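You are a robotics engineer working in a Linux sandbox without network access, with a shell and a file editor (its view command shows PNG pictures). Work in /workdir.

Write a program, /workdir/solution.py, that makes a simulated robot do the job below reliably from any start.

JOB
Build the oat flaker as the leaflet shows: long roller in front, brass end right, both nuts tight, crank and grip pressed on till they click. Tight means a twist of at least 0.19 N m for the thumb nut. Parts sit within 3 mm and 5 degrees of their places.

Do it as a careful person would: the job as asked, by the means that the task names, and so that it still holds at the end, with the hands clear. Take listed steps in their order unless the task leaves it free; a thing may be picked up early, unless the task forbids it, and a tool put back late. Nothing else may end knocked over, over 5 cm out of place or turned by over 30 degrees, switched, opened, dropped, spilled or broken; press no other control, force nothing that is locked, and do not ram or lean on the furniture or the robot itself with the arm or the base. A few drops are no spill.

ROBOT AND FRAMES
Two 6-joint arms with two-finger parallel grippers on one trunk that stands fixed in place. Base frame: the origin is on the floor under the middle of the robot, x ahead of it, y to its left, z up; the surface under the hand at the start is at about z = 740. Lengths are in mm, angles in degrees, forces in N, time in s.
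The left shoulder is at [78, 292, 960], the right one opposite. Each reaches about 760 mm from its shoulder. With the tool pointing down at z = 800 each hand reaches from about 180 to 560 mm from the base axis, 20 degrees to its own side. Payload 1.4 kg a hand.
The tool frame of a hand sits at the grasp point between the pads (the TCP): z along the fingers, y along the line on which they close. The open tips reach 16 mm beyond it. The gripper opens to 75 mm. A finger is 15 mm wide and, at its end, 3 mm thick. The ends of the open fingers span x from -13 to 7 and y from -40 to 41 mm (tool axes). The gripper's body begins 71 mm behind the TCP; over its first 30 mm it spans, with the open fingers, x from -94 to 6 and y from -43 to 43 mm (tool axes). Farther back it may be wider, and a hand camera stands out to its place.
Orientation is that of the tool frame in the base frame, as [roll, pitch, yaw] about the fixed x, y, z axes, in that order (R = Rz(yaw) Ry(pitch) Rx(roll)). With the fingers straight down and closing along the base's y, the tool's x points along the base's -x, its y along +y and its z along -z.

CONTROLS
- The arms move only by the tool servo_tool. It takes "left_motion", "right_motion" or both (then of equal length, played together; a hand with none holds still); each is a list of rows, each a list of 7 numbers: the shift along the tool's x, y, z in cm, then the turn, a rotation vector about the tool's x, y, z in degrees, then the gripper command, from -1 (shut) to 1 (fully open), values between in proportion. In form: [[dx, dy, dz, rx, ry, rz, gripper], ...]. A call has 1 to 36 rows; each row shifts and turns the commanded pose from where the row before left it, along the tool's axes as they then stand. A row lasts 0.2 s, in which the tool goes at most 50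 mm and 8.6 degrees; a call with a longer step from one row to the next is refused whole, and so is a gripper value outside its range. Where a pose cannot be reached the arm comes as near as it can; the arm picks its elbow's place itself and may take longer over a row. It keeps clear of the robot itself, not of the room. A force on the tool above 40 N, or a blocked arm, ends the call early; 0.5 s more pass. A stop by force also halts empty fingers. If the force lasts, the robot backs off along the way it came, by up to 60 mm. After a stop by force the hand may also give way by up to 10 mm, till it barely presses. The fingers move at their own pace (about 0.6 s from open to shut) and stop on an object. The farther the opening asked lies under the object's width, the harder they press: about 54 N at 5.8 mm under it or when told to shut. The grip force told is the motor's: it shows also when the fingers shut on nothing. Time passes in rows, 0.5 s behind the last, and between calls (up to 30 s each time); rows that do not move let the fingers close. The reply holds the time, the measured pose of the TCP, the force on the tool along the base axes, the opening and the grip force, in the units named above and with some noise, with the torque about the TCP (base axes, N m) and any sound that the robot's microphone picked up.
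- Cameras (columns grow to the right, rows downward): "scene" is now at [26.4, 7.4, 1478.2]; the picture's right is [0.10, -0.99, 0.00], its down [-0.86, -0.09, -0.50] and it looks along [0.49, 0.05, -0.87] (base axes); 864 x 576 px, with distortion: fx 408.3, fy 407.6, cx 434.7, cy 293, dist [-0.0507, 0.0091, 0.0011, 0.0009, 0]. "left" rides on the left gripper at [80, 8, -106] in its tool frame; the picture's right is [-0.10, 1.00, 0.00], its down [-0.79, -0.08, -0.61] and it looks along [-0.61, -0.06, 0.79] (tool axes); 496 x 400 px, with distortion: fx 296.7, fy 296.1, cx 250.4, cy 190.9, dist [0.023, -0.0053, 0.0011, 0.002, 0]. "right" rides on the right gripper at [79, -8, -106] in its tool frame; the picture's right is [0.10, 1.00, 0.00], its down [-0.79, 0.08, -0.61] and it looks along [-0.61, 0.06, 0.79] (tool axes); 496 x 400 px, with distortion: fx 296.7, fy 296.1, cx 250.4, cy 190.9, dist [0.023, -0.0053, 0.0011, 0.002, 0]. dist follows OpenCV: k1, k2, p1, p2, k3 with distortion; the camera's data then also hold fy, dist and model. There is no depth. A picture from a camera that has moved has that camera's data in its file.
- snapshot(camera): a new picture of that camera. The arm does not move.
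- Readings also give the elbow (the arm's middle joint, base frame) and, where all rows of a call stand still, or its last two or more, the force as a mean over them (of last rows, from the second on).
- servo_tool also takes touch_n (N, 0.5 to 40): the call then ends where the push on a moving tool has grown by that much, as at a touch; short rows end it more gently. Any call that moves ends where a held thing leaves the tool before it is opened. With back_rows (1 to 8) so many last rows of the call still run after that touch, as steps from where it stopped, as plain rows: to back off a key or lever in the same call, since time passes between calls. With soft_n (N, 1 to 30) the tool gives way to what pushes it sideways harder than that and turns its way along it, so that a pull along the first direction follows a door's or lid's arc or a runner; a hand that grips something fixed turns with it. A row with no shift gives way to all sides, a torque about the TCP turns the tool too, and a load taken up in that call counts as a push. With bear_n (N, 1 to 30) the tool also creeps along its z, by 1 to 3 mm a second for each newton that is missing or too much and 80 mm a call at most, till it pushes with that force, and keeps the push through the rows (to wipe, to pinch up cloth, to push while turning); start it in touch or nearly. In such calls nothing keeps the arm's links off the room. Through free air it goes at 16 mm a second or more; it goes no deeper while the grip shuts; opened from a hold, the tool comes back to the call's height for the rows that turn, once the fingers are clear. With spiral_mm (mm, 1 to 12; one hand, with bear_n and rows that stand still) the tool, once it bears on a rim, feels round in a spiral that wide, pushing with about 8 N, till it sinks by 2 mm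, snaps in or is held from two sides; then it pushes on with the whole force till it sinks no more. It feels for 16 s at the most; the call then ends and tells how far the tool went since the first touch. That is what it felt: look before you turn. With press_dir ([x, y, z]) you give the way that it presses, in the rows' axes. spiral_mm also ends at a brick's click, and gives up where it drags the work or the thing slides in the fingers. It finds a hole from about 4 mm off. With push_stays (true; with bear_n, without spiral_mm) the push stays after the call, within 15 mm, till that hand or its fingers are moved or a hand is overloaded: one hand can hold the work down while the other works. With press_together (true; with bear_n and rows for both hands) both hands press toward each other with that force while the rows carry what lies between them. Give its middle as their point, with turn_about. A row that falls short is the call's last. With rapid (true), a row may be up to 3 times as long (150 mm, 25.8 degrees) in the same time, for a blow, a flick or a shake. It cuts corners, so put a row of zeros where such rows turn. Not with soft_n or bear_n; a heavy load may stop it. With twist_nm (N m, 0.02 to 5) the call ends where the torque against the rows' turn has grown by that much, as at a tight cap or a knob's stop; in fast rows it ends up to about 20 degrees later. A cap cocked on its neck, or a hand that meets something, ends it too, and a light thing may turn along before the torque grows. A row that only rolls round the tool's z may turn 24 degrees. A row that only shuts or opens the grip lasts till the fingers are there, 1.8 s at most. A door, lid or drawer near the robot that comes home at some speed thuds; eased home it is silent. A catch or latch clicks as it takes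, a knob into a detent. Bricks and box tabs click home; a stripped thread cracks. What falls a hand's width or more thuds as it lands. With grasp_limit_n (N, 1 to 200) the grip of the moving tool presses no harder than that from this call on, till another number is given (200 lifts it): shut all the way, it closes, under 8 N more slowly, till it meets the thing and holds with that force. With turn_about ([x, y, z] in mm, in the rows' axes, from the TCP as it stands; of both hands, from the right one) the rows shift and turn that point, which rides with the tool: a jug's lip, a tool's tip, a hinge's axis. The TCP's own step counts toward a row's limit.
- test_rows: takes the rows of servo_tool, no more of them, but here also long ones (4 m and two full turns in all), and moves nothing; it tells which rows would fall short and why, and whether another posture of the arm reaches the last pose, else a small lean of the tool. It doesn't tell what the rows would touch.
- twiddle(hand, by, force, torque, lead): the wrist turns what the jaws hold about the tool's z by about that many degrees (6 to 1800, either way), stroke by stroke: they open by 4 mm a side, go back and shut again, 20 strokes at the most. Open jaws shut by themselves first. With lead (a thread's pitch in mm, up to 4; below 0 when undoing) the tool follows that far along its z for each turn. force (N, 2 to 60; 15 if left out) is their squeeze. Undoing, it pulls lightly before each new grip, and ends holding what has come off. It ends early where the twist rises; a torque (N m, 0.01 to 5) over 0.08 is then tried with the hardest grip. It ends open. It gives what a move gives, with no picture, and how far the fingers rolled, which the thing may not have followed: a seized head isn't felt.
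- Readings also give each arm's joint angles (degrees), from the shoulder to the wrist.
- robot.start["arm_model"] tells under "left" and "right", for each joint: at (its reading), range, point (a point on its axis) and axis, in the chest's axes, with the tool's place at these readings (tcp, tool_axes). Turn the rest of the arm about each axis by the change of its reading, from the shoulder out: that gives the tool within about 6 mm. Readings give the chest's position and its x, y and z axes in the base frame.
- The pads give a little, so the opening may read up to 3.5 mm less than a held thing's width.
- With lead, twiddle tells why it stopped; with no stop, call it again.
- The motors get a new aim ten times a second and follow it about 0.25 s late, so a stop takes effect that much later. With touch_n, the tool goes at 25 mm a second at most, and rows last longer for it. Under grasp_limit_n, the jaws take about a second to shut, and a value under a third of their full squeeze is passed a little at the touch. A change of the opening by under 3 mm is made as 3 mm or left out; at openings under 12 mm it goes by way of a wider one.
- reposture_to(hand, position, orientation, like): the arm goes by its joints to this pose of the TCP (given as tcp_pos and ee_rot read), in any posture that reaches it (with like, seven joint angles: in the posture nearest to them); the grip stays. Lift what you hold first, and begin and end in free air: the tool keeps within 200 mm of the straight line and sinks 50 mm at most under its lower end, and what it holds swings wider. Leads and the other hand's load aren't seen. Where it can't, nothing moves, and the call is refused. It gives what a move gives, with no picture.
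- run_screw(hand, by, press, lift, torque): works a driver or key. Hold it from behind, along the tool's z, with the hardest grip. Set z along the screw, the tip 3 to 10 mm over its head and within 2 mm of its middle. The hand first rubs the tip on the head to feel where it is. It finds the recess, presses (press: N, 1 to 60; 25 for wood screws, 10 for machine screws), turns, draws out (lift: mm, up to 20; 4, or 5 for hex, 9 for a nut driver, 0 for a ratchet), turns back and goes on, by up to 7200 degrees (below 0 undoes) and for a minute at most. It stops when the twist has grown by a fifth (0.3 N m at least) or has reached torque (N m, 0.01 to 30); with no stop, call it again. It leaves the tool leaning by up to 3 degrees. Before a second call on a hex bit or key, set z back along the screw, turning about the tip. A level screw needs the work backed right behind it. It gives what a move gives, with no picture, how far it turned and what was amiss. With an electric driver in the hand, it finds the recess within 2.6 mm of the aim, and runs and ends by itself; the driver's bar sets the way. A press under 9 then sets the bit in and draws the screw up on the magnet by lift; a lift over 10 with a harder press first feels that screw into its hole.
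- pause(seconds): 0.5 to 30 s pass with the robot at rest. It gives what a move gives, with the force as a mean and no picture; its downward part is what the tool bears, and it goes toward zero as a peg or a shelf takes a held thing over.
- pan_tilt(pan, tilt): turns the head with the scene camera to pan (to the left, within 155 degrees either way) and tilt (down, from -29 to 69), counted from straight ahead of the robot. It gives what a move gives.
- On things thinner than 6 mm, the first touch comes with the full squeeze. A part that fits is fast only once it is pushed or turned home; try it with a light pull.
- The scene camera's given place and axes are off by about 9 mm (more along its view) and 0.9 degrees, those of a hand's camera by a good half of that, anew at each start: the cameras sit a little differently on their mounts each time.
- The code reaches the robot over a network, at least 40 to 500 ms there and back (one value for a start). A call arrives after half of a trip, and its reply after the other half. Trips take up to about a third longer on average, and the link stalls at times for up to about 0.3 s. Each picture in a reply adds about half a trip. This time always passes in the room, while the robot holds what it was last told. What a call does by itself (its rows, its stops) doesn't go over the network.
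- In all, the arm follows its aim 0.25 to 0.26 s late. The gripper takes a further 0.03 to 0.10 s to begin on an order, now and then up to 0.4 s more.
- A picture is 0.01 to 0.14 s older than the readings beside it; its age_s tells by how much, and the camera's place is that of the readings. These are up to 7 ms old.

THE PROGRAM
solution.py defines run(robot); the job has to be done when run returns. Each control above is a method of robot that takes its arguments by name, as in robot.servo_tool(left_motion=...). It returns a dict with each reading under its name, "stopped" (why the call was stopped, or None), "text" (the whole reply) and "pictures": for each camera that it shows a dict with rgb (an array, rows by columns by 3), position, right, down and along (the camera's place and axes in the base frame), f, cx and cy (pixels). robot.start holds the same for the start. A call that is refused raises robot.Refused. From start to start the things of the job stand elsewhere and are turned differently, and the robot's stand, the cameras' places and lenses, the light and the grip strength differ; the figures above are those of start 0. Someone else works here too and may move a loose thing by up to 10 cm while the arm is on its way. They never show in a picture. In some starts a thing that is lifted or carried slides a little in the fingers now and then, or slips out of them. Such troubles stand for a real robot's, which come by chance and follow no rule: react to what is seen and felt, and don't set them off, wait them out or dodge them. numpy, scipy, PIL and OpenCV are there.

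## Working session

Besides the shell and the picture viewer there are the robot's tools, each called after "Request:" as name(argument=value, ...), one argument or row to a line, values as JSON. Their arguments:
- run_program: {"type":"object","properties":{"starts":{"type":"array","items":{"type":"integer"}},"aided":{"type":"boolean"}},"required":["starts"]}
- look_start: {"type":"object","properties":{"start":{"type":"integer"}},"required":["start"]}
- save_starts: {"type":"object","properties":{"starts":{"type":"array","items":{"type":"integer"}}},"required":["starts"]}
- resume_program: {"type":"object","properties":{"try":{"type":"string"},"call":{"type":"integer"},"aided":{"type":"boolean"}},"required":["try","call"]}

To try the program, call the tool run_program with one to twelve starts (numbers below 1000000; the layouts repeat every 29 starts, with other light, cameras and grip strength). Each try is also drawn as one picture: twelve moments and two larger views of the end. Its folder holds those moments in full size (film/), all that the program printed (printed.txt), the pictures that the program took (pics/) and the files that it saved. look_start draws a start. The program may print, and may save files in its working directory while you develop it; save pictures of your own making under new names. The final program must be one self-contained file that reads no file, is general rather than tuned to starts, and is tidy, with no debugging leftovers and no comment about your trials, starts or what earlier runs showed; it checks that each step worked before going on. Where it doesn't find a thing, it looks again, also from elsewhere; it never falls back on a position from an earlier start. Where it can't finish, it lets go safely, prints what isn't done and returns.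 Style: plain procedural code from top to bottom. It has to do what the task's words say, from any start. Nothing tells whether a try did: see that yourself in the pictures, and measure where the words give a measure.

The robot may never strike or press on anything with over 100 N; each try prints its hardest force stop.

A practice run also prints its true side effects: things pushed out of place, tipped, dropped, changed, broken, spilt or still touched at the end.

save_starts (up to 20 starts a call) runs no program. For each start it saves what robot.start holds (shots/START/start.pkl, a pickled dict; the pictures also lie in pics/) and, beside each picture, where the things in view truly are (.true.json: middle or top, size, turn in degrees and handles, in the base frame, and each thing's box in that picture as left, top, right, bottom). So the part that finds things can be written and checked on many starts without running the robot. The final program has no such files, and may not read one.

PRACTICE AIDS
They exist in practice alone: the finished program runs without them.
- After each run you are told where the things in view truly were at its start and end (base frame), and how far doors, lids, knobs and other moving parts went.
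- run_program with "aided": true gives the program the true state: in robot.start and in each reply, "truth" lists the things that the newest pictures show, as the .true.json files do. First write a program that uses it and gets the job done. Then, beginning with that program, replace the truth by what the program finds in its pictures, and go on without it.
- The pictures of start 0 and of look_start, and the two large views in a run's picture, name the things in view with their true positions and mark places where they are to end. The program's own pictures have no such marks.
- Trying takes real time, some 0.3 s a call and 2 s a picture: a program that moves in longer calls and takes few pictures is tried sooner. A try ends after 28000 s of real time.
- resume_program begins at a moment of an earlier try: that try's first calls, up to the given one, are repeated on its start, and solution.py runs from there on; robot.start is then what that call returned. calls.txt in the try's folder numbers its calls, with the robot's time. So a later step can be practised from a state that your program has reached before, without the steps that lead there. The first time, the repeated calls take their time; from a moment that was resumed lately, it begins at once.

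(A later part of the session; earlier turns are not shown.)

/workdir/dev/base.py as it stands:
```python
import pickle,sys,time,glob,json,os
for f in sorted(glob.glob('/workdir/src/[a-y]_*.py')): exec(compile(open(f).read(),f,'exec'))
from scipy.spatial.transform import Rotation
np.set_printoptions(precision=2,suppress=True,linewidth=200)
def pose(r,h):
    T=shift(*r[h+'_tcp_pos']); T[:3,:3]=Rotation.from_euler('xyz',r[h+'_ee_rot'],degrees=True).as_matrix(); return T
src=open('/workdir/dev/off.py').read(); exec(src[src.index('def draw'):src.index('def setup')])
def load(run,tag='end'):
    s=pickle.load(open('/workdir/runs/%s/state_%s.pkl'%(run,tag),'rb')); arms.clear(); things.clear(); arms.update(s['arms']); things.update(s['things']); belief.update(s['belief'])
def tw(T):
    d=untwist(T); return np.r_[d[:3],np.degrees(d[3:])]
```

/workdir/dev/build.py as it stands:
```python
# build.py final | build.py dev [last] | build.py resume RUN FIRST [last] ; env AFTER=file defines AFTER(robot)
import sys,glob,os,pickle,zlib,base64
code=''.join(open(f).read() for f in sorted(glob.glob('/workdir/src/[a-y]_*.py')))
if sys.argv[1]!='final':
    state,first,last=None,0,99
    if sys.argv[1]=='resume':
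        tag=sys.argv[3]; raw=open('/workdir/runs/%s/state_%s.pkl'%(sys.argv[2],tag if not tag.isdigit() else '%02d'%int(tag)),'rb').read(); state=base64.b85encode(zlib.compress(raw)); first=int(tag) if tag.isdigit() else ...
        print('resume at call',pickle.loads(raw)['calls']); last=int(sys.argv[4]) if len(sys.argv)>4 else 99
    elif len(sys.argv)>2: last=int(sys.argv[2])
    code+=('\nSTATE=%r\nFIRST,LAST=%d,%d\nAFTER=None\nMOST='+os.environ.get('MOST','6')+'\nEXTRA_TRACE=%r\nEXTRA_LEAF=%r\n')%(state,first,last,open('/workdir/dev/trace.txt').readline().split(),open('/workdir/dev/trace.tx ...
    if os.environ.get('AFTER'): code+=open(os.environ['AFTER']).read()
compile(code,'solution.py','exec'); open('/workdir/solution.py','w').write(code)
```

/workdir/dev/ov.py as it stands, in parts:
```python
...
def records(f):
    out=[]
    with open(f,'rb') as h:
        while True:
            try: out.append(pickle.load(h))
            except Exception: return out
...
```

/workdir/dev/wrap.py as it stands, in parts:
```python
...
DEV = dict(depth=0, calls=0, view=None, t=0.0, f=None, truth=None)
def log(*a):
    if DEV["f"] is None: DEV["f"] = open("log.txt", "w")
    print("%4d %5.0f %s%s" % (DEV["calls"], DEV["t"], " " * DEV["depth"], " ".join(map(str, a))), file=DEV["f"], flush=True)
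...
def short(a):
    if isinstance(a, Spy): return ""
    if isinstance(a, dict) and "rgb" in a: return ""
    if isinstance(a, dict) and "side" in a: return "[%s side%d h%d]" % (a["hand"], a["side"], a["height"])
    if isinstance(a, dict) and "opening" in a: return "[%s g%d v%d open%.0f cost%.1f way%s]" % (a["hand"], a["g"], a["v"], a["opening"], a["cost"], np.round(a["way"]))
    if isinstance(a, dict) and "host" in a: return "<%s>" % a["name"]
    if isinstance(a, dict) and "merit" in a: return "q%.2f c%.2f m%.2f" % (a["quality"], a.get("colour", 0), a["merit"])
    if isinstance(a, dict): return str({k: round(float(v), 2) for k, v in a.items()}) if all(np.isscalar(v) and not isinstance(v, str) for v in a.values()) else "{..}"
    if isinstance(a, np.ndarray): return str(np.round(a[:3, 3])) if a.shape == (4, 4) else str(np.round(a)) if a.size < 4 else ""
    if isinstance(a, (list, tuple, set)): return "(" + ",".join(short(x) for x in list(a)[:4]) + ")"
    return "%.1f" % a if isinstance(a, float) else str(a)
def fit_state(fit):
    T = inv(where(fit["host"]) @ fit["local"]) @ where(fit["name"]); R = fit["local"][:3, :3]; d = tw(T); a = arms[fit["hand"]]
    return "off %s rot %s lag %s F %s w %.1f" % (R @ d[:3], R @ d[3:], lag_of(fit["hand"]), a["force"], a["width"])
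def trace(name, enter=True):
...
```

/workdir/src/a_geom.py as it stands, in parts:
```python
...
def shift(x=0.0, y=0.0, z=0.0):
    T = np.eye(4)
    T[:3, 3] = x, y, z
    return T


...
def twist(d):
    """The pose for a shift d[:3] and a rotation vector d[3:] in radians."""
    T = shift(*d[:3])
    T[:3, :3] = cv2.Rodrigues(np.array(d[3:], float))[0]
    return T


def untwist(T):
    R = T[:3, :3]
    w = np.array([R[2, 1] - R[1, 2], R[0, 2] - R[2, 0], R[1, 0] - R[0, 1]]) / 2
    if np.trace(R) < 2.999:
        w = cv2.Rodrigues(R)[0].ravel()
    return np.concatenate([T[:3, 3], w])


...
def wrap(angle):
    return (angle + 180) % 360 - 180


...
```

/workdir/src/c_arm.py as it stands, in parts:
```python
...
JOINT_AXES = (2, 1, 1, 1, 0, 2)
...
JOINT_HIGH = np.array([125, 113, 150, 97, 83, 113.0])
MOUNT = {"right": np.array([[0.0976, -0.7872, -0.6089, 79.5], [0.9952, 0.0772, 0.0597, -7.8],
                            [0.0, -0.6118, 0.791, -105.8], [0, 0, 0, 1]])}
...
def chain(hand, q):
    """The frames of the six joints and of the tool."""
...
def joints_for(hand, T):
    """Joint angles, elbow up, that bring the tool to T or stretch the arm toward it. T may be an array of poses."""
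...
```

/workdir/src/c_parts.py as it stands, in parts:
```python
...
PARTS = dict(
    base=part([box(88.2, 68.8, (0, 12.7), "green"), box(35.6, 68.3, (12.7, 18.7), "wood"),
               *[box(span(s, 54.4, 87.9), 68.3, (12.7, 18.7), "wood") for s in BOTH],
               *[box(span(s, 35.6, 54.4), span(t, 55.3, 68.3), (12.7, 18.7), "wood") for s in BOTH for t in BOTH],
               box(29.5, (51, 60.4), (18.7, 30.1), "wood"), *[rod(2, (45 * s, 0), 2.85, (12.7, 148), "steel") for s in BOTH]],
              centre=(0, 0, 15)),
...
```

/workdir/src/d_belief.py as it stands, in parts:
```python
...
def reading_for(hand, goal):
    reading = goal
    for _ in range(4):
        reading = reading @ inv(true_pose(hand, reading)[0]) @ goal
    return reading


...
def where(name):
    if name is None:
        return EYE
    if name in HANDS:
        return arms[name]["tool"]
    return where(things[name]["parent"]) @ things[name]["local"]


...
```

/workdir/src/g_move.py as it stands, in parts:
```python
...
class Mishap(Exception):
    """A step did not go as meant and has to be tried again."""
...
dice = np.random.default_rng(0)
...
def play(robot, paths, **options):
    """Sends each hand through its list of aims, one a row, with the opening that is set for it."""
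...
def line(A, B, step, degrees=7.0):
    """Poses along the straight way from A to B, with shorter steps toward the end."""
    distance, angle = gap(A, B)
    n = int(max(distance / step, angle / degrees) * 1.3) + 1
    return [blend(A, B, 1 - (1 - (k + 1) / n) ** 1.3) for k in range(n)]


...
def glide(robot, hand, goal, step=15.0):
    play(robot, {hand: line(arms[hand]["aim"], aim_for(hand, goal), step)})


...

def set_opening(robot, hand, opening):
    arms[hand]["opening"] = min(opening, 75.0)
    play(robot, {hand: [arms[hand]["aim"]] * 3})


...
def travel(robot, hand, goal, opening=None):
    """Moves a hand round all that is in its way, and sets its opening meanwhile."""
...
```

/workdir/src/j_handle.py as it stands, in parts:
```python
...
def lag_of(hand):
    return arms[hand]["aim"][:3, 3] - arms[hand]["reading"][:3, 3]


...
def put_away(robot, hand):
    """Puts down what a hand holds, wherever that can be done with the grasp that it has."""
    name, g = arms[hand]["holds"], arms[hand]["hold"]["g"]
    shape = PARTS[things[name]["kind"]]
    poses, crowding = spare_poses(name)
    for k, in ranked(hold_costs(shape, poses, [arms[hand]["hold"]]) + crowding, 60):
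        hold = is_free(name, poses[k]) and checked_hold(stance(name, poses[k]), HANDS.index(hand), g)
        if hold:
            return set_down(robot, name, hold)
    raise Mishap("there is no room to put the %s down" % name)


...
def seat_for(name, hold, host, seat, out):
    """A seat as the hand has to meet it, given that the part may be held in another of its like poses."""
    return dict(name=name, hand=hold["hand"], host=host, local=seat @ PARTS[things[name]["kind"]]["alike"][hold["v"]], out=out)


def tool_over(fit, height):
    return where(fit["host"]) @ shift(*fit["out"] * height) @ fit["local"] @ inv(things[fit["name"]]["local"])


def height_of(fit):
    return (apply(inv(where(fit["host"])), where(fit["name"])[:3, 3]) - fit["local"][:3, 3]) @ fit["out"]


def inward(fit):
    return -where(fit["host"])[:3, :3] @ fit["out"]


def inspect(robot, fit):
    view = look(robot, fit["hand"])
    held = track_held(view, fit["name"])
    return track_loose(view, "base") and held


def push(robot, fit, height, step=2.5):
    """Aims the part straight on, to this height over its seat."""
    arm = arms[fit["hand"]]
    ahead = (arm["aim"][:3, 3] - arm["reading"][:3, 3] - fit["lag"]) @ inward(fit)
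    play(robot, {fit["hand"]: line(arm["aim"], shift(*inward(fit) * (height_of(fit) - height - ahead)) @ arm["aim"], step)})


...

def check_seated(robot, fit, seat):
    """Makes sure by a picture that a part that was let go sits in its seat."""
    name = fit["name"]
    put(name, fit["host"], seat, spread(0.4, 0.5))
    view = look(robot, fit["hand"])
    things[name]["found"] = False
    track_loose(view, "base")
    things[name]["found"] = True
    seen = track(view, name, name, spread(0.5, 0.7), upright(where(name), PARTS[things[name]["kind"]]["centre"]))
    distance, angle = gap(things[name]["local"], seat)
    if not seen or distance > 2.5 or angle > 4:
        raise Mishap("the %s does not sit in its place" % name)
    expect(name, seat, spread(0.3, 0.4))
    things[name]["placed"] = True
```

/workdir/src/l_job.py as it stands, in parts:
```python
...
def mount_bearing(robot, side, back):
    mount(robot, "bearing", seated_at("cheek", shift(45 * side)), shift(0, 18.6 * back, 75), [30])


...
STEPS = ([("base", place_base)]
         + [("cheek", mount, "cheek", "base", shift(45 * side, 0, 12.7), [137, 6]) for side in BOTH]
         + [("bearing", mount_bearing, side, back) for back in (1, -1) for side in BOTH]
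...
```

```bash
cd /workdir; export OMP_NUM_THREADS=1 OPENBLAS_NUM_THREADS=1; cat > /tmp/k3.py <<'E'
exec(open('/workdir/dev/ov.py').read().split("if __name__")[0])
np.set_printoptions(precision=2)
def jac(h,T):
    fr=chain(h,joints_for(h,T)); J=[]
    for F,a in zip(fr,JOINT_AXES):
        w=F[:3,a]; J.append(np.r_[np.cross(w,T[:3,3]-F[:3,3])/1000,w])
    return np.array(J).T
h='right'; R=records('/workdir/runs/016_start0/calls.pkl')
for i,name in enumerate('none fast slow fast2 tri one'.split()):
    rows=R[1+8*i:9+8*i]
    D=np.array([joints_for(h,a[h])-joints_for(h,pose(r,h)) for n,k,kw,r,a in rows]); P=np.array([a[h][:3,3]-pose(r,h)[:3,3] for n,k,kw,r,a in rows])
    print(name,len(rows[0][2][h+'_motion']),'dq',D.mean(0),'sd',D.std(0),'pos',P.mean(0),'sd',P.std(0))
for n,k,kw,r,a in R[49:]:
    T=pose(r,h); print(n,T[:3,3],'dq',joints_for(h,a[h])-joints_for(h,T),'tau',-jac(h,T).T@np.r_[r[h+'_ft_force'],r[h+'_torque']],'F',r[h+'_ft_force'],r[h+'_torque'])
E
python3 /tmp/k3.py
```

```text
none 1 dq [ 0.05 -0.44  0.26 -0.06 -0.01  0.09] sd [0.17 0.34 0.34 0.24 0.18 0.14] pos [-0.52  0.6   1.9 ] sd [0.68 1.   1.29]
fast 8 dq [-0.04 -0.11 -0.04 -0.1   0.06  0.06] sd [0.08 0.16 0.26 0.19 0.16 0.1 ] pos [ 0.59 -0.59  1.14] sd [0.61 0.49 0.59]
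slow 11 dq [-0.05 -0.05 -0.26  0.13  0.07  0.03] sd [0.05 0.11 0.15 0.15 0.11 0.1 ] pos [ 0.73 -0.77  1.65] sd [0.34 0.22 0.41]
fast2 8 dq [-0.08 -0.08 -0.14  0.05 -0.   -0.03] sd [0.08 0.1  0.16 0.23 0.11 0.08] pos [ 0.43 -0.74  1.26] sd [0.52 0.32 0.55]
tri 14 dq [-0.05 -0.17  0.12 -0.09  0.09 -0.08] sd [0.08 0.12 0.15 0.16 0.16 0.08] pos [-0.26 -0.69  0.71] sd [0.31 0.52 0.47]
one 5 dq [-0.15 -0.34  0.18 -0.12  0.09 -0.05] sd [0.08 0.09 0.16 0.23 0.14 0.14] pos [-0.44 -1.34  1.66] sd [0.46 0.56 0.87]
65 [ 496.1 -410.8  790.6] dq [-0.14  0.38 -0.33  0.42  0.09  0.  ] tau [-0.09 -0.41 -1.07 -0.93  0.02  0.02] F [-3.7, 1.1, 0.5] [-0.02, -0.02, 0.02]
66 [ 495.5 -411.6  788.5] dq [-0.24 -0.05  0.29  0.09 -0.    0.05] tau [ 0.08  0.88  1.38  0.99 -0.05 -0.01] F [4.1, -1.2, 0.4] [-0.01, 0.03, -0.01]
67 [ 494.7 -411.4  762.3] dq [-0.27 -0.05  0.99 -0.94  0.11 -0.03] tau [-0.19  1.52  1.78  1.03  0.05  0.01] F [4.6, -0.8, 1.5] [0.01, 0.04, 0.03]
68 [ 493.9 -412.6  757. ] dq [-0.17 -0.1   0.56 -0.49  0.11 -0.08] tau [ 0.1   1.44  2.84  2.21 -0.04  0.04] F [8.8, -2.6, -0.9] [0.03, 0.03, 0.04]
69 [ 493.2 -411.8  756.9] dq [-0.1  -0.19  0.13 -0.21  0.22 -0.07] tau [ 0.12  0.1   0.55  0.55 -0.01 -0.03] F [1.9, -0.7, -0.8] [0.01, -0.04, -0.03]
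70 [ 493.7 -412.7  757.1] dq [-0.08 -0.13  0.08 -0.03  0.01 -0.06] tau [ 0.39 -0.04  0.43  0.49 -0.17  0.03] F [1.6, -1.3, -1.0] [-0.03, 0.0, -0.01]
71 [ 495.2 -413.4  755.3] dq [-0.04  1.43  0.3  -1.31 -0.   -0.11] tau [ 0.12  0.55 -0.72 -1.13 -0.06  0.04] F [-3.9, 0.7, 3.3] [0.01, 0.06, 0.02]
72 [ 495.8 -412.8  754.6] dq [-0.1   2.73  1.2  -3.7   0.1  -0.07] tau [ 0.3   4.91  3.7   1.04 -0.12  0.01] F [6.1, -2.2, 8.8] [0.08, 0.19, -0.03]
73 [ 496.1 -412.6  754.3] dq [-0.    2.83  0.56 -4.67 -0.15  0.13] tau [-0.02  3.02  0.27 -1.5  -0.02  0.05] F [-4.7, 1.2, 9.2] [0.01, -0.06, 0.03]
74 [ 494.6 -414.5  754.5] dq [-0.08  2.62  1.69 -2.68  0.16 -0.15] tau [-0.06  4.3   2.21 -0.16  0.02 -0.05] F [1.0, 0.0, 9.8] [0.05, 0.1, -0.05]
75 [ 495.9 -411.3  754.4] dq [ 0.19  2.71  1.24 -3.35 -1.2   0.22] tau [ 0.38  4.17  1.72 -0.63 -0.23  0.08] F [-0.8, -0.7, 10.3] [0.02, 0.13, 0.01]
76 [ 494.9 -415.8  754.4] dq [-0.25  2.69  1.14 -4.09  1.2  -0.42] tau [-0.5   3.58  1.   -1.05  0.25 -0.01] F [-2.3, 1.7, 9.7] [0.1, 0.02, 0.03]
77 [ 495.8 -413.3  753.4] dq [-0.1   4.05  1.91 -6.04 -0.09 -0.17] tau [-0.32  5.67  2.34 -0.85  0.09  0.01] F [-0.7, 0.9, 13.9] [0.07, 0.11, 0.01]
78 [ 495.4 -414.   755. ] dq [-0.06  1.63  1.02 -2.43 -0.2  -0.03] tau [-0.02  2.08  0.37 -0.85 -0.04  0.04] F [-2.3, 0.6, 6.1] [0.0, 0.06, 0.02]
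79 [ 491.6 -411.7  791.7] dq [-0.21 -1.01  0.35 -0.32 -0.16 -0.08] tau [ 0.51 -1.47 -2.62 -2.   -0.18  0.07] F [-8.5, 1.0, -0.2] [-0.01, -0.04, 0.01]
80 [ 496.  -412.3  797. ] dq [ 0.08  0.3   0.22 -0.08  0.2   0.02] tau [ 0.03  0.11  0.9   0.48 -0.02  0.  ] F [2.9, -0.8, -0.8] [-0.01, 0.04, -0.01]
81 [ 494.6 -412.1  796.1] dq [ 0.18  0.65  0.14 -0.01  0.41  0.06] tau [-0.37  0.07 -0.04 -0.03  0.14 -0.05] F [-0.1, 0.9, 0.3] [0.01, 0.0, -0.01]
82 [ 494.5 -411.8  795.7] dq [ 0.18  0.95 -0.01  0.16  0.35 -0.2 ] tau [-0.12  0.4   0.36  0.18  0.06  0.01] F [0.3, 0.1, 0.8] [0.01, -0.02, 0.04]
83 [ 495.1 -412.   760.7] dq [ 0.19  1.02 -0.    0.22  0.38 -0.39] tau [ 0.14 -0.05 -0.14 -0.08 -0.05 -0.  ] F [-0.4, -0.2, 0.1] [0.02, 0.02, -0.01]
84 [ 494.5 -413.3  760.7] dq [ 0.34  1.05  0.18  0.03  0.45 -0.1 ] tau [-0.01 -0.08 -1.27 -0.63 -0.06  0.01] F [-4.2, 1.2, 1.7] [-0.07, -0.05, -0.04]
85 [ 494.6 -411.3  759.7] dq [0.25 0.96 0.24 0.11 0.46 0.16] tau [ 0.2   0.4   0.43  0.19 -0.08  0.04] F [0.5, -0.6, 0.7] [-0.01, 0.03, 0.01]
86 [ 494.6 -410.3  759.7] dq [ 0.    0.99  0.08  0.32  0.1  -0.02] tau [ 0.3  -0.15  0.18  0.09 -0.13  0.01] F [0.8, -0.8, -0.8] [-0.02, 0.01, -0.04]
87 [ 494.7 -410.9  758.2] dq [-0.    3.59 -0.32 -1.48 -0.15 -0.17] tau [ 0.3   3.17 -0.79 -0.51 -0.17  0.02] F [-9.6, 1.8, 12.1] [0.03, 0.04, -0.02]
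88 [ 495.1 -410.9  756.7] dq [-0.04  6.23 -0.59 -3.75 -0.21 -0.12] tau [ 0.11  7.01 -0.92 -0.7  -0.08 -0.  ] F [-18.0, 4.3, 25.5] [0.15, 0.13, 0.02]
89 [ 496.1 -410.6  759.7] dq [-0.16  7.34 -0.28 -7.3  -1.   -0.11] tau [ 0.02  0.24 -0.2  -0.18 -0.07  0.06] F [-1.1, 0.2, 1.3] [-0.04, 0.11, 0.01]
```

```bash
cd /workdir; export OMP_NUM_THREADS=1 OPENBLAS_NUM_THREADS=1
cat > dev/after_g.py <<'E'
STIFFNESS = np.radians([80, 80, 80, 10, 10, 10]) * 1000
FRICTION = np.array([0.25, 0.45, -0.45, 0.3, 0.25, 0.2])
def lead_for(hand, point, force, torque=0):
    frames = chain(hand, joints_for(hand, where(hand)))
    return np.array([F[:3, a] @ (np.cross(point - F[:3, 3], force) + torque) for F, a in zip(frames, JOINT_AXES)]) / STIFFNESS
def qrows(robot, hand, qs):
    aims=[arms[hand]["aim"]]
    for q in qs:
        T=chain(hand,q)[-1]; d,a=gap(aims[-1],T)
        aims+= line(aims[-1],T,30) if d>40 or a>8 else [T]
    return play(robot,{hand:aims[1:]})
def qof(hand,T): return joints_for(hand,reading_for(hand,T))
def steady(robot,hand,goal):
    arm=arms[hand]; q=qof(hand,goal)+arm["trail"]
    qrows(robot,hand,[q+a*FRICTION for a in np.repeat([1.7,-1.4,1.1,-.8,.5],2)]+[q])
    arm["trail"]=q-joints_for(hand,arm["reading"])
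class Stop(Exception): pass
_pg=pass_gate
def pass_gate(robot,fit,gate):
    if gate>100: return _pg(robot,fit,gate)
    hand=fit["hand"]; arm=arms[hand]; rng=np.random.default_rng(2); way=inward(fit); u=np.cross(way,X); u/=np.linalg.norm(u); v=np.cross(way,u)
    arm["trail"]=joints_for(hand,arm["aim"])-joints_for(hand,arm["reading"])
    steady(robot,hand,tool_over(fit,gate+4)); inspect(robot,fit); steady(robot,hand,tool_over(fit,gate+4)); inspect(robot,fit)
    trail=arm["trail"].copy(); log("trail",np.round(trail*10)); res={}
    for trial in range(8):
      for name in ("fade","fadeF","F2","F4","peck","F1"):
        e=rng.normal(size=3)*(.5,.5,.35); point=where(fit["name"])[:3,3]
        E=shift(*point+e[0]*u+e[1]*v)@twist(np.r_[0,0,0,np.radians(e[2])*way])@shift(*-point)
        def q(h): return qof(hand,E@tool_over(fit,h))+trail
        def F(f,a=0,b=0,m=0): return lead_for(hand,point,f*way+a*u+b*v,m*way)
        qrows(robot,hand,[q(gate+6)]*2+[q(gate+4)]); ph=rng.uniform(0,6.3,9); t0=DEV["t"]
        def wave(k,P,i): return np.sin(2*np.pi*k/np.array(P)+ph[i])
        for rep in range(4):
            ph=rng.uniform(0,6.3,9); n=20; rows=[]
            for k in range(n):
                s=k/(n-1); dith=FRICTION*wave(k,[5.3,4,4,6.1,4.6,7.3],[0,1,1,2,3,4])
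                if name=="fade": rows.append(q(gate+2-6*s)+dith*(2.4-1.4*s))
                if name=="fadeF": rows.append(q(gate+2-4*s)+F(1.2*s)+dith*(2.4-1.4*s))
                if name in("F1","F2","F4"):
                    f=int(name[1]); A=(0.4+0.6*f)*(1-.6*s)
                    rows.append(q(gate-1)+F(f,A*wave(k,6.1,5),A*wave(k,4.6,6),(150+50*f)*wave(k,9.7,7))+dith*(1,1,1,0,0,0)*1.3)
            if name=="peck":
                for p in range(4):
                    e=rng.normal(size=3)*(.7,.7,.5); D=shift(*point+e[0]*u+e[1]*v)@twist(np.r_[0,0,0,np.radians(e[2])*way])@shift(*-point)
                    qrows(robot,hand,[qof(hand,D@E@tool_over(fit,h))+trail for h in (gate+4,gate+4,gate,gate-3,gate-6)])
                    if height_of(fit)<gate-1.8: break
            else: qrows(robot,hand,rows+[q(gate-3)+F(1.5)]*2)
            log(name,rep,fit_state(fit))
            if height_of(fit)<gate-1.8: break
        res.setdefault(name,[]).append((rep+1 if height_of(fit)<gate-1.8 else 0,round(DEV["t"]-t0)))
      log(res)
    print(res); raise RuntimeError("end")
E
AFTER=dev/after_g.py python3 dev/build.py resume 015_start0 1 1
```

```text
resume at call 116
```

Request:
resume_program(
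  try="015_start0",
  call=116,
)

```text
start 0: the program ran to its end; ended at 717 s after 203 calls; force stops 0; side effects: flk cheek0 is still touched; picture: runs/017_start0/film.png
truly, at the start (base frame, mm): flaker base middle [518.0, 130.0, 815.0], turned -93.0 degrees; flaker cheek middle [567.0, 280.0, 792.0], turned -74.0 degrees; bearing keeper middle [621.0, 536.0, 752.0], turned 29.0 degrees; bronze bearing middle [355.0, 242.0, 755.0], turned 10.0 degrees; bronze bearing middle [289.0, 181.0, 755.0], turned 7.0 degrees; flaker cheek middle [520.0, 399.0, 792.0], turned -123.0 degrees; bearing keeper middle [469.0, 569.0, 752.0], turned 37.0 degrees; bronze bearing middle [308.0, 46.0, 755.0], turned 145.0 degrees; bronze bearing middle [402.0, 216.0, 755.0], turned 19.0 degrees; long roller middle [358.0, 360.0, 768.0], turned 179.0 degrees; short roller middle [429.0, 371.0, 768.0], turned 179.0 degrees; flaker deck middle [546.0, -71.0, 744.0], turned -90.0 degrees; flaker hopper middle [548.0, -241.0, 784.0], turned -149.0 degrees; flaker hopper lid middle [390.0, -270.0, 757.0], turned 113.0 degrees; flake box middle [389.0, -135.0, 762.0], turned 80.0 degrees; thumb nut middle [361.0, 131.0, 748.0], turned -62.0 degrees
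truly, at the end (base frame, mm): flaker base middle [415.0, 108.0, 815.0], turned -87.0 degrees; flaker cheek middle [413.0, 153.0, 807.0], turned -87.0 degrees; bearing keeper middle [621.0, 536.0, 752.0], turned 29.0 degrees; bronze bearing middle [355.0, 242.0, 755.0], turned 10.0 degrees; bronze bearing middle [289.0, 181.0, 755.0], turned 7.0 degrees; flaker cheek middle [520.0, 399.0, 792.0], turned -123.0 degrees; bronze bearing middle [286.0, -79.0, 755.0], turned -149.0 degrees; bronze bearing middle [435.0, 251.0, 755.0], turned 85.0 degrees; long roller middle [358.0, 360.0, 768.0], turned 179.0 degrees; short roller middle [429.0, 371.0, 768.0], turned 179.0 degrees; flaker deck middle [546.0, -71.0, 744.0], turned -90.0 degrees; flaker hopper middle [548.0, -241.0, 784.0], turned -149.0 degrees; flaker hopper lid middle [390.0, -270.0, 757.0], turned 113.0 degrees; flake box middle [389.0, -135.0, 762.0], turned 80.0 degrees; thumb nut middle [490.0, 328.0, 748.0], turned -136.0 degrees; thumb nut middle [303.0, -32.0, 748.0], turned 124.0 degrees
{'fade': [(2, 10), (1, 5), (4, 20), (0, 20), (1, 5), (1, 5), (1, 5), (1, 5)], 'fadeF': [(1, 5), (1, 5), (2, 10), (3, 15), (2, 10), (1, 5), (4, 20), (1, 5)], 'F2': [(1, 5), (1, 5), (3, 15), (1, 5), (1, 5), (1, 5), (1, 5), (1, 5)], 'F4': [(1, 5), (1, 5), (1, 5), (1, 5), (1, 5), (1, 5), (1, 5), (1, 6)], 'peck': [(0, 25), (1, 2), (2, 10), (0, 26), (1, 2), (1, 2), (1, 2), (1, 2)], 'F1': [(1, 5), (0, 20), (0, 20), (0, 20), (1, 5), (1, 5), (1, 5), (1, 5)]}

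    try: step(robot, *a)
         ~~~~^^^^^^^^^^^
  File "solution.py", line 1976, in mount
    insert(robot, fit, gates)
    ~~~~~~^^^^^^^^^^^^^^^^^^^
  File "solution.py", line 2099, in g
    try: out = f(*a, **kw)
               ~^^^^^^^^^^
  File "solution.py", line 1813, in insert
    pass_gate(robot, fit, gate)
    ~~~~~~~~~^^^^^^^^^^^^^^^^^^
  File "solution.py", line 2206, in pass_gate
    print(res); raise RuntimeError("end")
                ^^^^^^^^^^^^^^^^^^^^^^^^^
RuntimeError: end

last step done None calls 319 real 823 cpu 10 sim 717
```

```bash
cd /workdir; export OMP_NUM_THREADS=1 OPENBLAS_NUM_THREADS=1; cat > dev/ed.py <<'E'
def sub(f,a,b,n=1):
    f='/workdir/'+f; s=open(f).read(); assert a in s,(f,a); open(f,'w').write(s.replace(a,b,n))
def between(f,a,b,new):
    f='/workdir/'+f; s=open(f).read(); i=s.index(a); j=s.index(b,i) if b else len(s); open(f,'w').write(s[:i]+new+s[j:])
E
python3 - <<'E'
exec(open('dev/ed.py').read())
sub('src/c_arm.py','MOUNT = {','''STIFFNESS = np.radians([80, 80, 80, 10, 10, 10]) * 1000
FRICTION = np.array([0.25, 0.45, -0.45, 0.3, 0.25, 0.2])
MOUNT = {''')
sub('src/g_move.py','def set_opening(','''def play_joints(robot, hand, rows, **options):
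    aims = [arms[hand]["aim"]]
    for q in rows:
        T = chain(hand, q)[-1]
        aims += line(aims[-1], T, 30) if np.dot(gap(aims[-1], T), (1, 4)) > 32 else [T]
    return play(robot, {hand: aims[1:]}, **options)


def joint_aim(hand, goal):
    return joints_for(hand, reading_for(hand, goal)) + arms[hand]["trail"]


def note_trail(hand):
    """Notes by how much the joints of a hand in free air trail their aims."""
    arms[hand]["trail"] = joints_for(hand, arms[hand]["aim"]) - joints_for(hand, arms[hand]["reading"])


def steady(robot, hand, goal):
    """Brings the tool to a near goal with a fading shake that frees the joints of their friction."""
    q = joint_aim(hand, goal)
    play_joints(robot, hand, [q + size * FRICTION for size in np.repeat([1.7, -1.4, 1.1, -0.8, 0.5], 2)] + [q])
    note_trail(hand)


def lead_for(hand, point, force, torque=0.0):
    """By how much the aims of the soft joints have to lead for the tool to bear on a point with a force (N) and torque (N mm)."""
    frames = chain(hand, joints_for(hand, where(hand)))
    return np.array([F[:3, axis] @ (np.cross(point - F[:3, 3], force) + torque) for F, axis in zip(frames, JOINT_AXES)]) / STIFFNESS


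def relax(robot, hand):
    """Lets a hand stop pushing."""
    q, now = joint_aim(hand, where(hand)), joints_for(hand, arms[hand]["aim"])
    play_joints(robot, hand, [(q + now) / 2, q])


def set_opening(''')
between('src/j_handle.py','def push(robot','def check_seated','''def lead(robot, fit, heights, force, share, **options):
    """Aims the part at these heights over its seat, one a row, with a push behind it.

    Meanwhile it is stirred sideways and about its way with a fading share of the push, so that it finds its fit."""
    hand, way = fit["hand"], inward(fit)
    point = where(fit["name"])[:3, 3]
    first = np.cross(way, X if abs(way[0]) < 0.7 else Y)
    first /= np.linalg.norm(first)
    phases, rows = dice.uniform(0, 2 * np.pi, 5), []
    for k, height in enumerate(heights):
        wave = np.sin(2 * np.pi * k / np.array([6.1, 4.6, 9.7, 5.3, 4.0]) + phases) * (k < len(heights) - 1)
        push = force * min(1, (k + 1) / 3)
        aside = share * min(push, 5) * (1 - 0.6 * k / len(heights))
        wrench = push * way + aside * (wave[0] * first + wave[1] * np.cross(way, first)), fit["lever"] * aside * wave[2] * way
        rows.append(joint_aim(hand, tool_over(fit, height)) + lead_for(hand, point, *wrench) + 1.3 * FRICTION * np.r_[wave[[3, 4, 4]], 0, 0, 0])
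    return play_joints(robot, hand, rows, **options)


def line_up(robot, fit, height):
    """Holds the part still, by sight, straight over its seat."""
    hand = fit["hand"]
    for _ in range(4):
        steady(robot, hand, tool_over(fit, height))
        inspect(robot, fit)
        off = untwist(inv(where(fit["name"])) @ where(fit["host"]) @ shift(*fit["out"] * height_of(fit)) @ fit["local"])
        if np.linalg.norm(off[:3]) < 0.8 and np.degrees(np.linalg.norm(off[3:])) < 0.7:
            return


def enter(robot, fit, gate):
    """Leads a part from free air into the first thing that guides it."""
    for attempt in range(5):
        line_up(robot, fit, gate + 4)
        lead(robot, fit, gate + np.array([3, 2, 1, 0, -1, -2, -3.5, -5, -5]), 0, 0)
        for share in (0.4 + 0.05 * attempt, 0.6 + 0.05 * attempt):
            if height_of(fit) > gate - 2.5:
                lead(robot, fit, [gate - 2] * 20, 3.5, share)
        if height_of(fit) < gate - 2.5:
            return
        relax(robot, fit["hand"])
        lead(robot, fit, gate + np.array([1, 4, 7, 7]), 0, 0)
    raise Mishap("the %s would not go in" % fit["name"])


def slide_home(robot, fit, gates):
    """Leads a part on along what guides it, through further gates, to its seat."""
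    stuck = 0
    while height_of(fit) > (1.2 if stuck < 2 else 2.5):
        before = height_of(fit)
        if stuck > 5:
            raise Mishap("the %s jammed" % fit["name"])
        if stuck:
            lead(robot, fit, [before - 1] * 20, 3 + stuck, 0.7)
        else:
            goal = max(0, before - 36, *[gate - 3 for gate in gates if gate < before - 2])
            lead(robot, fit, np.r_[np.arange(before - 3, goal, -3), goal, goal, goal], 2.0, 0.7)
        stuck = 0 if height_of(fit) < before - 2 and (stuck or height_of(fit) < goal + 2) else stuck + 1
        if stuck == 3:
            relax(robot, fit["hand"])
            inspect(robot, fit)
    relax(robot, fit["hand"])


def bring(robot, fit, gate):
    """Carries a held part to just before its seat's first gate."""
    travel(robot, fit["hand"], tool_over(fit, gate + 22))
    inspect(robot, fit)
    glide(robot, fit["hand"], tool_over(fit, gate + 8), 8)
    note_trail(fit["hand"])


def insert(robot, fit, gates):
    bring(robot, fit, gates[0])
    enter(robot, fit, gates[0])
    slide_home(robot, fit, gates)


''')
sub('src/j_handle.py','''    return dict(name=name, hand=hold["hand"], host=host, local=seat @ PARTS[things[name]["kind"]]["alike"][hold["v"]], out=out)''',
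'''    shape = PARTS[things[name]["kind"]]
    return dict(name=name, hand=hold["hand"], host=host, local=seat @ shape["alike"][hold["v"]], out=out, lever=min(130, 3 * shape["radius"]))''')
sub('src/c_parts.py','12.7','13.2',99)
s=open('src/l_job.py').read()
for a,b in (('12.7','13.2'),('[137, 6]','[136, 5.5]'),('back, 75)','back, 75.4)'),('99.3','100.2'),('104.4','105.2'),('129.4','130.2'),('137.1','137.9')): s=s.replace(a,b)
open('src/l_job.py','w').write(s)
sub('dev/wrap.py','''    if isinstance(a, np.ndarray): return''','''    if isinstance(a, np.ndarray) and a.ndim == 1 and a.size > 3: return "%.0f..%.0f" % (a[0], a[-1])
    if isinstance(a, list) and len(a) > 6 and np.isscalar(a[0]): return "%.0f*%d" % (a[0], len(a))
    if isinstance(a, np.ndarray): return''')
sub('dev/wrap.py','''"off %s rot %s lag %s F %s w %.1f" % (R @ d[:3], R @ d[3:], lag_of(fit["hand"]), a["force"], a["width"])''','''"off %s rot %s F %s" % (R @ d[:3], R @ d[3:], np.round(a["force"]))''')
E
printf 'look_at slide_base recover put_away enter slide_home\ntie_in plan_slide lead\n' > dev/trace.txt
cat > dev/lg.sh <<'E'
# lg.sh RUN FROM TO [extra filter] : compact log between calls
awk -v a=$2 -v b=$3 '$1+0>=a && $1+0<=b' /workdir/runs/$1/log.txt | grep -v "confirm\|common_grasp\|stopover\|track .*True\|check_place\|hunt\|refresh\|recover\|set_opening\|travel\|enter  ->\|slide_home\|insert\|fetch\|let_go\|check_seated\|  enter <${4:+\\|$4}" | sed 's/<[a-z]* *[0-9]*>//; s/  */ /g; s/\[ /[/g; s/ -> / /' | cut -c1-${W:-150}
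E
MOST=3 python3 dev/build.py resume 015_start0 1 11
```

```text
resume at call 116
```

Request:
resume_program(
  try="015_start0",
  call=116,
)

```text
start 0: the program ran to its end; ended at 826 s after 341 calls; force stops 0; side effects: none; picture: runs/018_start0/film.png
truly, at the start (base frame, mm): flaker base middle [518.0, 130.0, 815.0], turned -93.0 degrees; flaker cheek middle [567.0, 280.0, 792.0], turned -74.0 degrees; bearing keeper middle [621.0, 536.0, 752.0], turned 29.0 degrees; bronze bearing middle [355.0, 242.0, 755.0], turned 10.0 degrees; bronze bearing middle [289.0, 181.0, 755.0], turned 7.0 degrees; flaker cheek middle [520.0, 399.0, 792.0], turned -123.0 degrees; bearing keeper middle [469.0, 569.0, 752.0], turned 37.0 degrees; bronze bearing middle [308.0, 46.0, 755.0], turned 145.0 degrees; bronze bearing middle [402.0, 216.0, 755.0], turned 19.0 degrees; long roller middle [358.0, 360.0, 768.0], turned 179.0 degrees; short roller middle [429.0, 371.0, 768.0], turned 179.0 degrees; flaker deck middle [546.0, -71.0, 744.0], turned -90.0 degrees; flaker hopper middle [548.0, -241.0, 784.0], turned -149.0 degrees; flaker hopper lid middle [390.0, -270.0, 757.0], turned 113.0 degrees; flake box middle [389.0, -135.0, 762.0], turned 80.0 degrees; thumb nut middle [361.0, 131.0, 748.0], turned -62.0 degrees
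truly, at the end (base frame, mm): flaker base middle [415.0, 108.0, 815.0], turned -87.0 degrees; flaker cheek middle [412.0, 153.0, 806.0], turned -87.0 degrees; bearing keeper middle [621.0, 536.0, 752.0], turned 29.0 degrees; bronze bearing middle [394.0, 152.0, 844.0], turned 93.0 degrees; bronze bearing middle [436.0, 63.0, 844.0], turned 93.0 degrees; flaker cheek middle [417.0, 63.0, 806.0], turned -87.0 degrees; bearing keeper middle [489.0, 524.0, 752.0], turned 121.0 degrees; bronze bearing middle [399.0, 61.0, 844.0], turned -87.0 degrees; bronze bearing middle [431.0, 154.0, 844.0], turned 93.0 degrees; long roller middle [397.0, 96.0, 841.0], turned 3.0 degrees; short roller middle [433.0, 111.0, 841.0], turned 3.0 degrees; flaker deck middle [546.0, -71.0, 744.0], turned -90.0 degrees; flaker hopper middle [548.0, -241.0, 784.0], turned -149.0 degrees; flaker hopper lid middle [390.0, -270.0, 757.0], turned 113.0 degrees; flake box middle [389.0, -135.0, 762.0], turned 80.0 degrees; thumb nut middle [490.0, 328.0, 748.0], turned -136.0 degrees
keeper: the keeper 2 jammed
keeper: the keeper 2 was not where it had been seen
keeper: the keeper 2 was not where it had been seen
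^^^^^^^^^^^^^^^^^^^^^^^^^^^^^
  File "solution.py", line 2061, in attempt
    step(robot, *details)
    ~~~~^^^^^^^^^^^^^^^^^
  File "solution.py", line 2075, in do_step
    step(robot, *details)
    ~~~~^^^^^^^^^^^^^^^^^
  File "solution.py", line 2186, in g
    if DEV["mishaps"] > int(MOST): raise RuntimeError("too many mishaps: %s" % e)
                                   ^^^^^^^^^^^^^^^^^^^^^^^^^^^^^^^^^^^^^^^^^^^^^^
RuntimeError: too many mishaps: the keeper 2 was not where it had been seen

last step done 8 calls 457 real 978 cpu 42 sim 826
```

```bash
cd /workdir; bash dev/lg.sh 018_start0 116 460 "take\|inspect" | head -150
```

```text
 117 0 search bearing 1 [416. 261. 755.] 135 q0.63 c0.84 m0.62 
 117 0 ==== STEP 1 cheek
 139 237 lead 139..131 0 0 {..} off [-0.2 0.2 133.5] rot [0. -0.3 0.1] F [1. -1. -0.] 
 140 241 lead 134*20 3.5 0.4 {..} off [0.2 -1.8 125.7] rot [-0.9 0.1 0.1] F [0. 1. -3.] 
 141 245 lead 123..90 2.0 0.7 {..} off [-0.6 -1. 85.2] rot [-0.5 -0.1 0.2] F [-2. 1. -1.] 
 142 248 lead 82..49 2.0 0.7 {..} off [-0.4 -0.8 46.4] rot [-0.6 -0.3 0.1] F [0. -0. -1.] 
 143 251 lead 43..10 2.0 0.7 {..} off [-0.9 -0.8 5.7] rot [-0.9 -0.1 -0. ] F [-4. 1. -1.] 
 144 253 lead 3..0 2.0 0.7 {..} off [-0.2 -0.4 0.1] rot [-0.6 -0.1 -0.1] F [-2. -1. 3.] 
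 148 258 ==== DONE 1 82s
 150 262 ==== STEP 2 cheek
 176 303 lead 139..131 0 0 {..} off [-0.1 0.3 132.9] rot [0.1 0.1 0. ] F [2. -1. -1.] 
 177 306 lead 130..97 2.0 0.7 {..} off [-0.4 -2.8 93.2] rot [-0.9 0.2 -0.2] F [3. -3. -1.] 
 178 310 lead 90..57 2.0 0.7 {..} off [-0.5 -1.8 52.7] rot [-1.1 0.3 0.3] F [2. -2. -1.] 
 179 313 lead 50..17 2.0 0.7 {..} off [-0.8 -0.7 13.3] rot [-1. 0. 0.1] F [-1. 1. -1.] 
 180 315 lead 10..2 2.0 0.7 {..} off [-0.3 0. 10.4] rot [-0.9 0.2 -0.4] F [-2. 2. 6.] 
 181 320 lead 9*20 4 0.7 {..} off [-1. -0.2 10. ] rot [-0.8 0.2 0.1] F [-3. 1. 4.] 
 182 327 lead 9*20 5 0.7 {..} off [-0.5 -2.2 4.3] rot [-1.2 0.3 0. ] F [-1. 1. 1.] 
 183 328 lead 1..0 2.0 0.7 {..} off [-0.3 -0.4 4.3] rot [-0.9 0.2 -0.2] F [-3. 1. 2.] 
 184 334 lead 3*20 4 0.7 {..} off [-0.5 -0.3 4.6] rot [-0.9 0.3 -0.1] F [1. -2. 2.] 
 185 340 lead 4*20 5 0.7 {..} off [-1.2 -0.3 4. ] rot [-0.7 0.4 0.1] F [-2. 1. 4.] 
 191 347 ==== DONE 2 141s
 193 352 ==== STEP 3 bearing
 217 386 lead 33..25 0 0 {..} off [1. 1. 26.3] rot [0.1 -0. -0.2] F [0. 0. 0.] 
 218 389 lead 23..0 2.0 0.7 {..} off [-0.5 0.7 -0.7] rot [0.1 -0.1 -0. ] F [1. -1. 1.] 
 222 394 ==== DONE 3 61s
 224 399 ==== STEP 4 bearing
 249 438 lead 33..25 0 0 {..} off [0.5 -0.9 26.6] rot [0.2 0.2 -0.4] F [0. 0. 1.] 
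 250 441 lead 24..0 2.0 0.7 {..} off [1.9 0.2 10.5] rot [0.9 -0.5 -0.3] F [6. -2. 6.] 
 251 446 lead 10*20 4 0.7 {..} off [0.2 0.6 9.4] rot [0.4 -0. -0.2] F [2. -2. 4.] 
 252 452 lead 8*20 5 0.7 {..} off [0.2 0.9 6.2] rot [0.3 0.2 -0.1] F [5. -3. 4.] 
 253 454 lead 3..0 2.0 0.7 {..} off [0.6 0.9 4.8] rot [0.6 -0.2 -0.1] F [2. -2. 3.] 
 254 459 lead 4*20 4 0.7 {..} off [0.9 -0.2 1.4] rot [0.3 0.1 -0.1] F [4. -2. 2.] 
 255 460 lead [0. 0. 0.] 2.0 0.7 {..} off [-0.1 0.5 1.1] rot [0.2 0.1 0. ] F [-0. -0. 1.] 
 259 464 ==== DONE 4 109s
 261 470 ==== STEP 5 bearing
 282 501 lead 33..25 0 0 {..} off [0.4 0.9 26.4] rot [0.3 0.1 0.1] F [-0. 0. 0.] 
 283 504 lead 23..0 2.0 0.7 {..} off [0.5 0.9 10.3] rot [0.5 -0.2 -0.1] F [0. -1. 7.] 
 284 509 lead 9*20 4 0.7 {..} off [0.1 1.1 8.7] rot [0.6 -0. -0. ] F [3. -2. 2.] 
 285 515 lead 8*20 5 0.7 {..} off [-0.1 1.1 2.4] rot [0.2 0.3 0.2] F [0. -0. 1.] 
 286 516 lead [0. 0. 0.] 2.0 0.7 {..} off [-0.6 0.9 0.8] rot [0.5 0.2 0.1] F [-2. -0. 1.] 
 290 521 ==== DONE 5 82s
 292 525 ==== STEP 6 bearing
 311 553 track bearing 4 False m0.39/q0.54/L592/s0 m0.40/q0.56/L571/s0 moved [0. -0. 0. 0. -0. -0.]
 316 562 lead 33..25 0 0 {..} off [0.9 0.1 27.4] rot [0.4 -0. -0.1] F [-2. 1. -1.] 
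 317 565 lead 24..0 2.0 0.7 {..} off [0.1 0.7 15.8] rot [0.8 -0.3 -0.1] F [-2. 2. 6.] 
 318 571 lead 15*20 4 0.7 {..} off [-0.3 0.2 15.2] rot [0.5 0.4 0.1] F [-1. -0. 3.] 
 319 576 lead 14*20 5 0.7 {..} off [0.2 0.3 10.2] rot [0.2 0.4 0.1] F [-1. 0. 2.] 
 320 578 lead 7..0 2.0 0.7 {..} off [0.3 -0.1 7.5] rot [0.6 -0. 0.1] F [2. -1. 5.] 
 321 583 lead 7*20 4 0.7 {..} off [-0.7 0.2 5.3] rot [0.4 0.2 0. ] F [1. -1. 2.] 
 322 584 lead 2..0 2.0 0.7 {..} off [-0.2 0.6 3. ] rot [0.4 0.1 0. ] F [1. 0. 2.] 
 323 590 lead 2*20 4 0.7 {..} off [-0.3 -0.5 1.2] rot [0.3 0.3 0.1] F [-3. 1. 1.] 
 327 594 ==== DONE 6 128s
 329 600 ==== STEP 7 short roller
 343 615 track short False m0.40/q0.63/L826/s2 m0.40/q0.63/L827/s0 moved [0. 0. 0. -0. -0. -0.]
 348 627 track short False m0.40/q0.68/L806/s0 m0.40/q0.68/L806/s0 moved [0. 0. -0. -0. 0. 0.]
 351 634 lead 39..31 0 0 {..} off [0. 0.2 30.4] rot [0.1 -0.1 -0. ] F [-1. -1. -3.] 
 352 635 lead 27..19 2.0 0.7 {..} off [-0.4 -0.2 15.7] rot [-0.3 0.2 -0. ] F [-3. 1. -3.] 
 353 638 lead 13..0 2.0 0.7 {..} off [-1.3 0. 0.1] rot [-0.4 0.3 -0. ] F [-1. 1. 0.] 
 357 643 ==== DONE 7 59s
 360 650 ==== STEP 8 long roller
 378 682 lead 39..31 0 0 {..} off [-0.5 0.2 30.9] rot [0.1 -0. -0.1] F [1. -2. -2.] 
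 379 684 lead 28..19 2.0 0.7 {..} off [-1. 0.3 19.9] rot [0.2 -0.2 -0.1] F [1. -1. 0.] 
 380 686 lead 17..0 2.0 0.7 {..} off [-2.8 0.8 5. ] rot [0.7 0.1 0.2] F [-0. 1. 3.] 
 381 691 lead 4*20 4 0.7 {..} off [-2.6 0.3 2.1] rot [-0. -0. 0.3] F [2. 1. 1.] 
 382 692 lead [0. 0. 0.] 2.0 0.7 {..} off [-2.9 1.1 2.4] rot [0.4 0.1 0.3] F [1. -3. -0.] 
 383 697 lead 1*20 4 0.7 {..} off [-2.7 0.5 -0.1] rot [0.2 0.3 -0.1] F [-1. 3. 1.] 
 387 701 ==== DONE 8 73s
 389 707 ==== STEP 9 keeper
 410 739 lead 35..27 0 0 {..} off [0.9 0.6 30.1] rot [0.3 -0.1 0.2] F [0. -0. 0.] 
 411 743 lead 30*20 3.5 0.4 {..} off [-0.1 -0.8 24.6] rot [-0.5 0. 0.3] F [5. -1. 0.] 
 412 745 lead 22..10 2.0 0.7 {..} off [-0.2 -0.1 10.6] rot [-0.2 -0.2 0.1] F [-1. 1. 0.] 
 413 747 lead 8..0 2.0 0.7 {..} off [0.9 0.6 6.7] rot [0.3 -0.3 -0.1] F [-3. 0. 4.] 
 414 752 lead 6*20 4 0.7 {..} off [0.4 0.4 6.7] rot [0.1 -0.2 0.2] F [-2. 2. 2.] 
 415 758 lead 6*20 5 0.7 {..} off [0.6 -0.1 6.7] rot [0. 0. -0.3] F [-1. 1. 4.] 
 418 764 lead 7*20 6 0.7 {..} off [0.2 -0.6 6.7] rot [0.1 0.1 0. ] F [-2. 3. 4.] 
 419 770 lead 6*20 7 0.7 {..} off [0. -0.1 6.7] rot [0.2 0.3 -0.4] F [2. -0. 7.] 
 420 777 lead 6*20 8 0.7 {..} off [-1.1 0.1 6.3] rot [0.2 0.2 -0.3] F [-3. 2. 6.] 
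 420 777 MISHAP the keeper 2 jammed
 421 780 put_away left
 421 780 set_down keeper 2 [left g231 v0 open34 cost0.2 way[-19. -11. 39.]]
 432 797 ==== STEP 9 keeper
 437 802 track keeper 2 False m0.34/q0.62/L450/s3 m0.35/q0.63/L447/s0 moved [0. 0. -0. 0. -0. -0.]
 437 802 search keeper 2 [488. 517. 752.] 130 
 437 802 look_at left [488. 517. 752.] 300
 439 805 look_at 
 439 805 search keeper 2 [488. 517. 752.] 150 q0.73 c0.88 m0.73 
 439 805 MISHAP the keeper 2 was not where it had been seen
 441 808 ==== STEP 9 keeper
 446 813 track keeper 2 False m0.35/q0.62/L457/s2 m0.35/q0.62/L457/s1 moved [0. 0. 0. -0. -0. -0.]
 446 813 search keeper 2 [488. 517. 752.] 130 
 446 813 look_at left [488. 517. 752.] 300
 448 816 look_at 
 448 816 search keeper 2 [488. 517. 752.] 150 q0.73 c0.86 m0.73 
 448 816 MISHAP the keeper 2 was not where it had been seen
 450 818 ==== STEP 9 keeper
 455 824 track keeper 2 False m0.34/q0.62/L550/s2 m0.37/q0.66/L457/s1 moved [0. 0. 0. -0. 0. 0.]
 455 824 search keeper 2 [488. 518. 752.] 130 
 455 824 look_at left [488. 518. 752.] 300
 457 826 look_at 
 457 826 search keeper 2 [488. 518. 752.] 150 q0.72 c0.86 m0.72 
 457 826 MISHAP the keeper 2 was not where it had been seen
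 457 826 Traceback (most recent call last):
```

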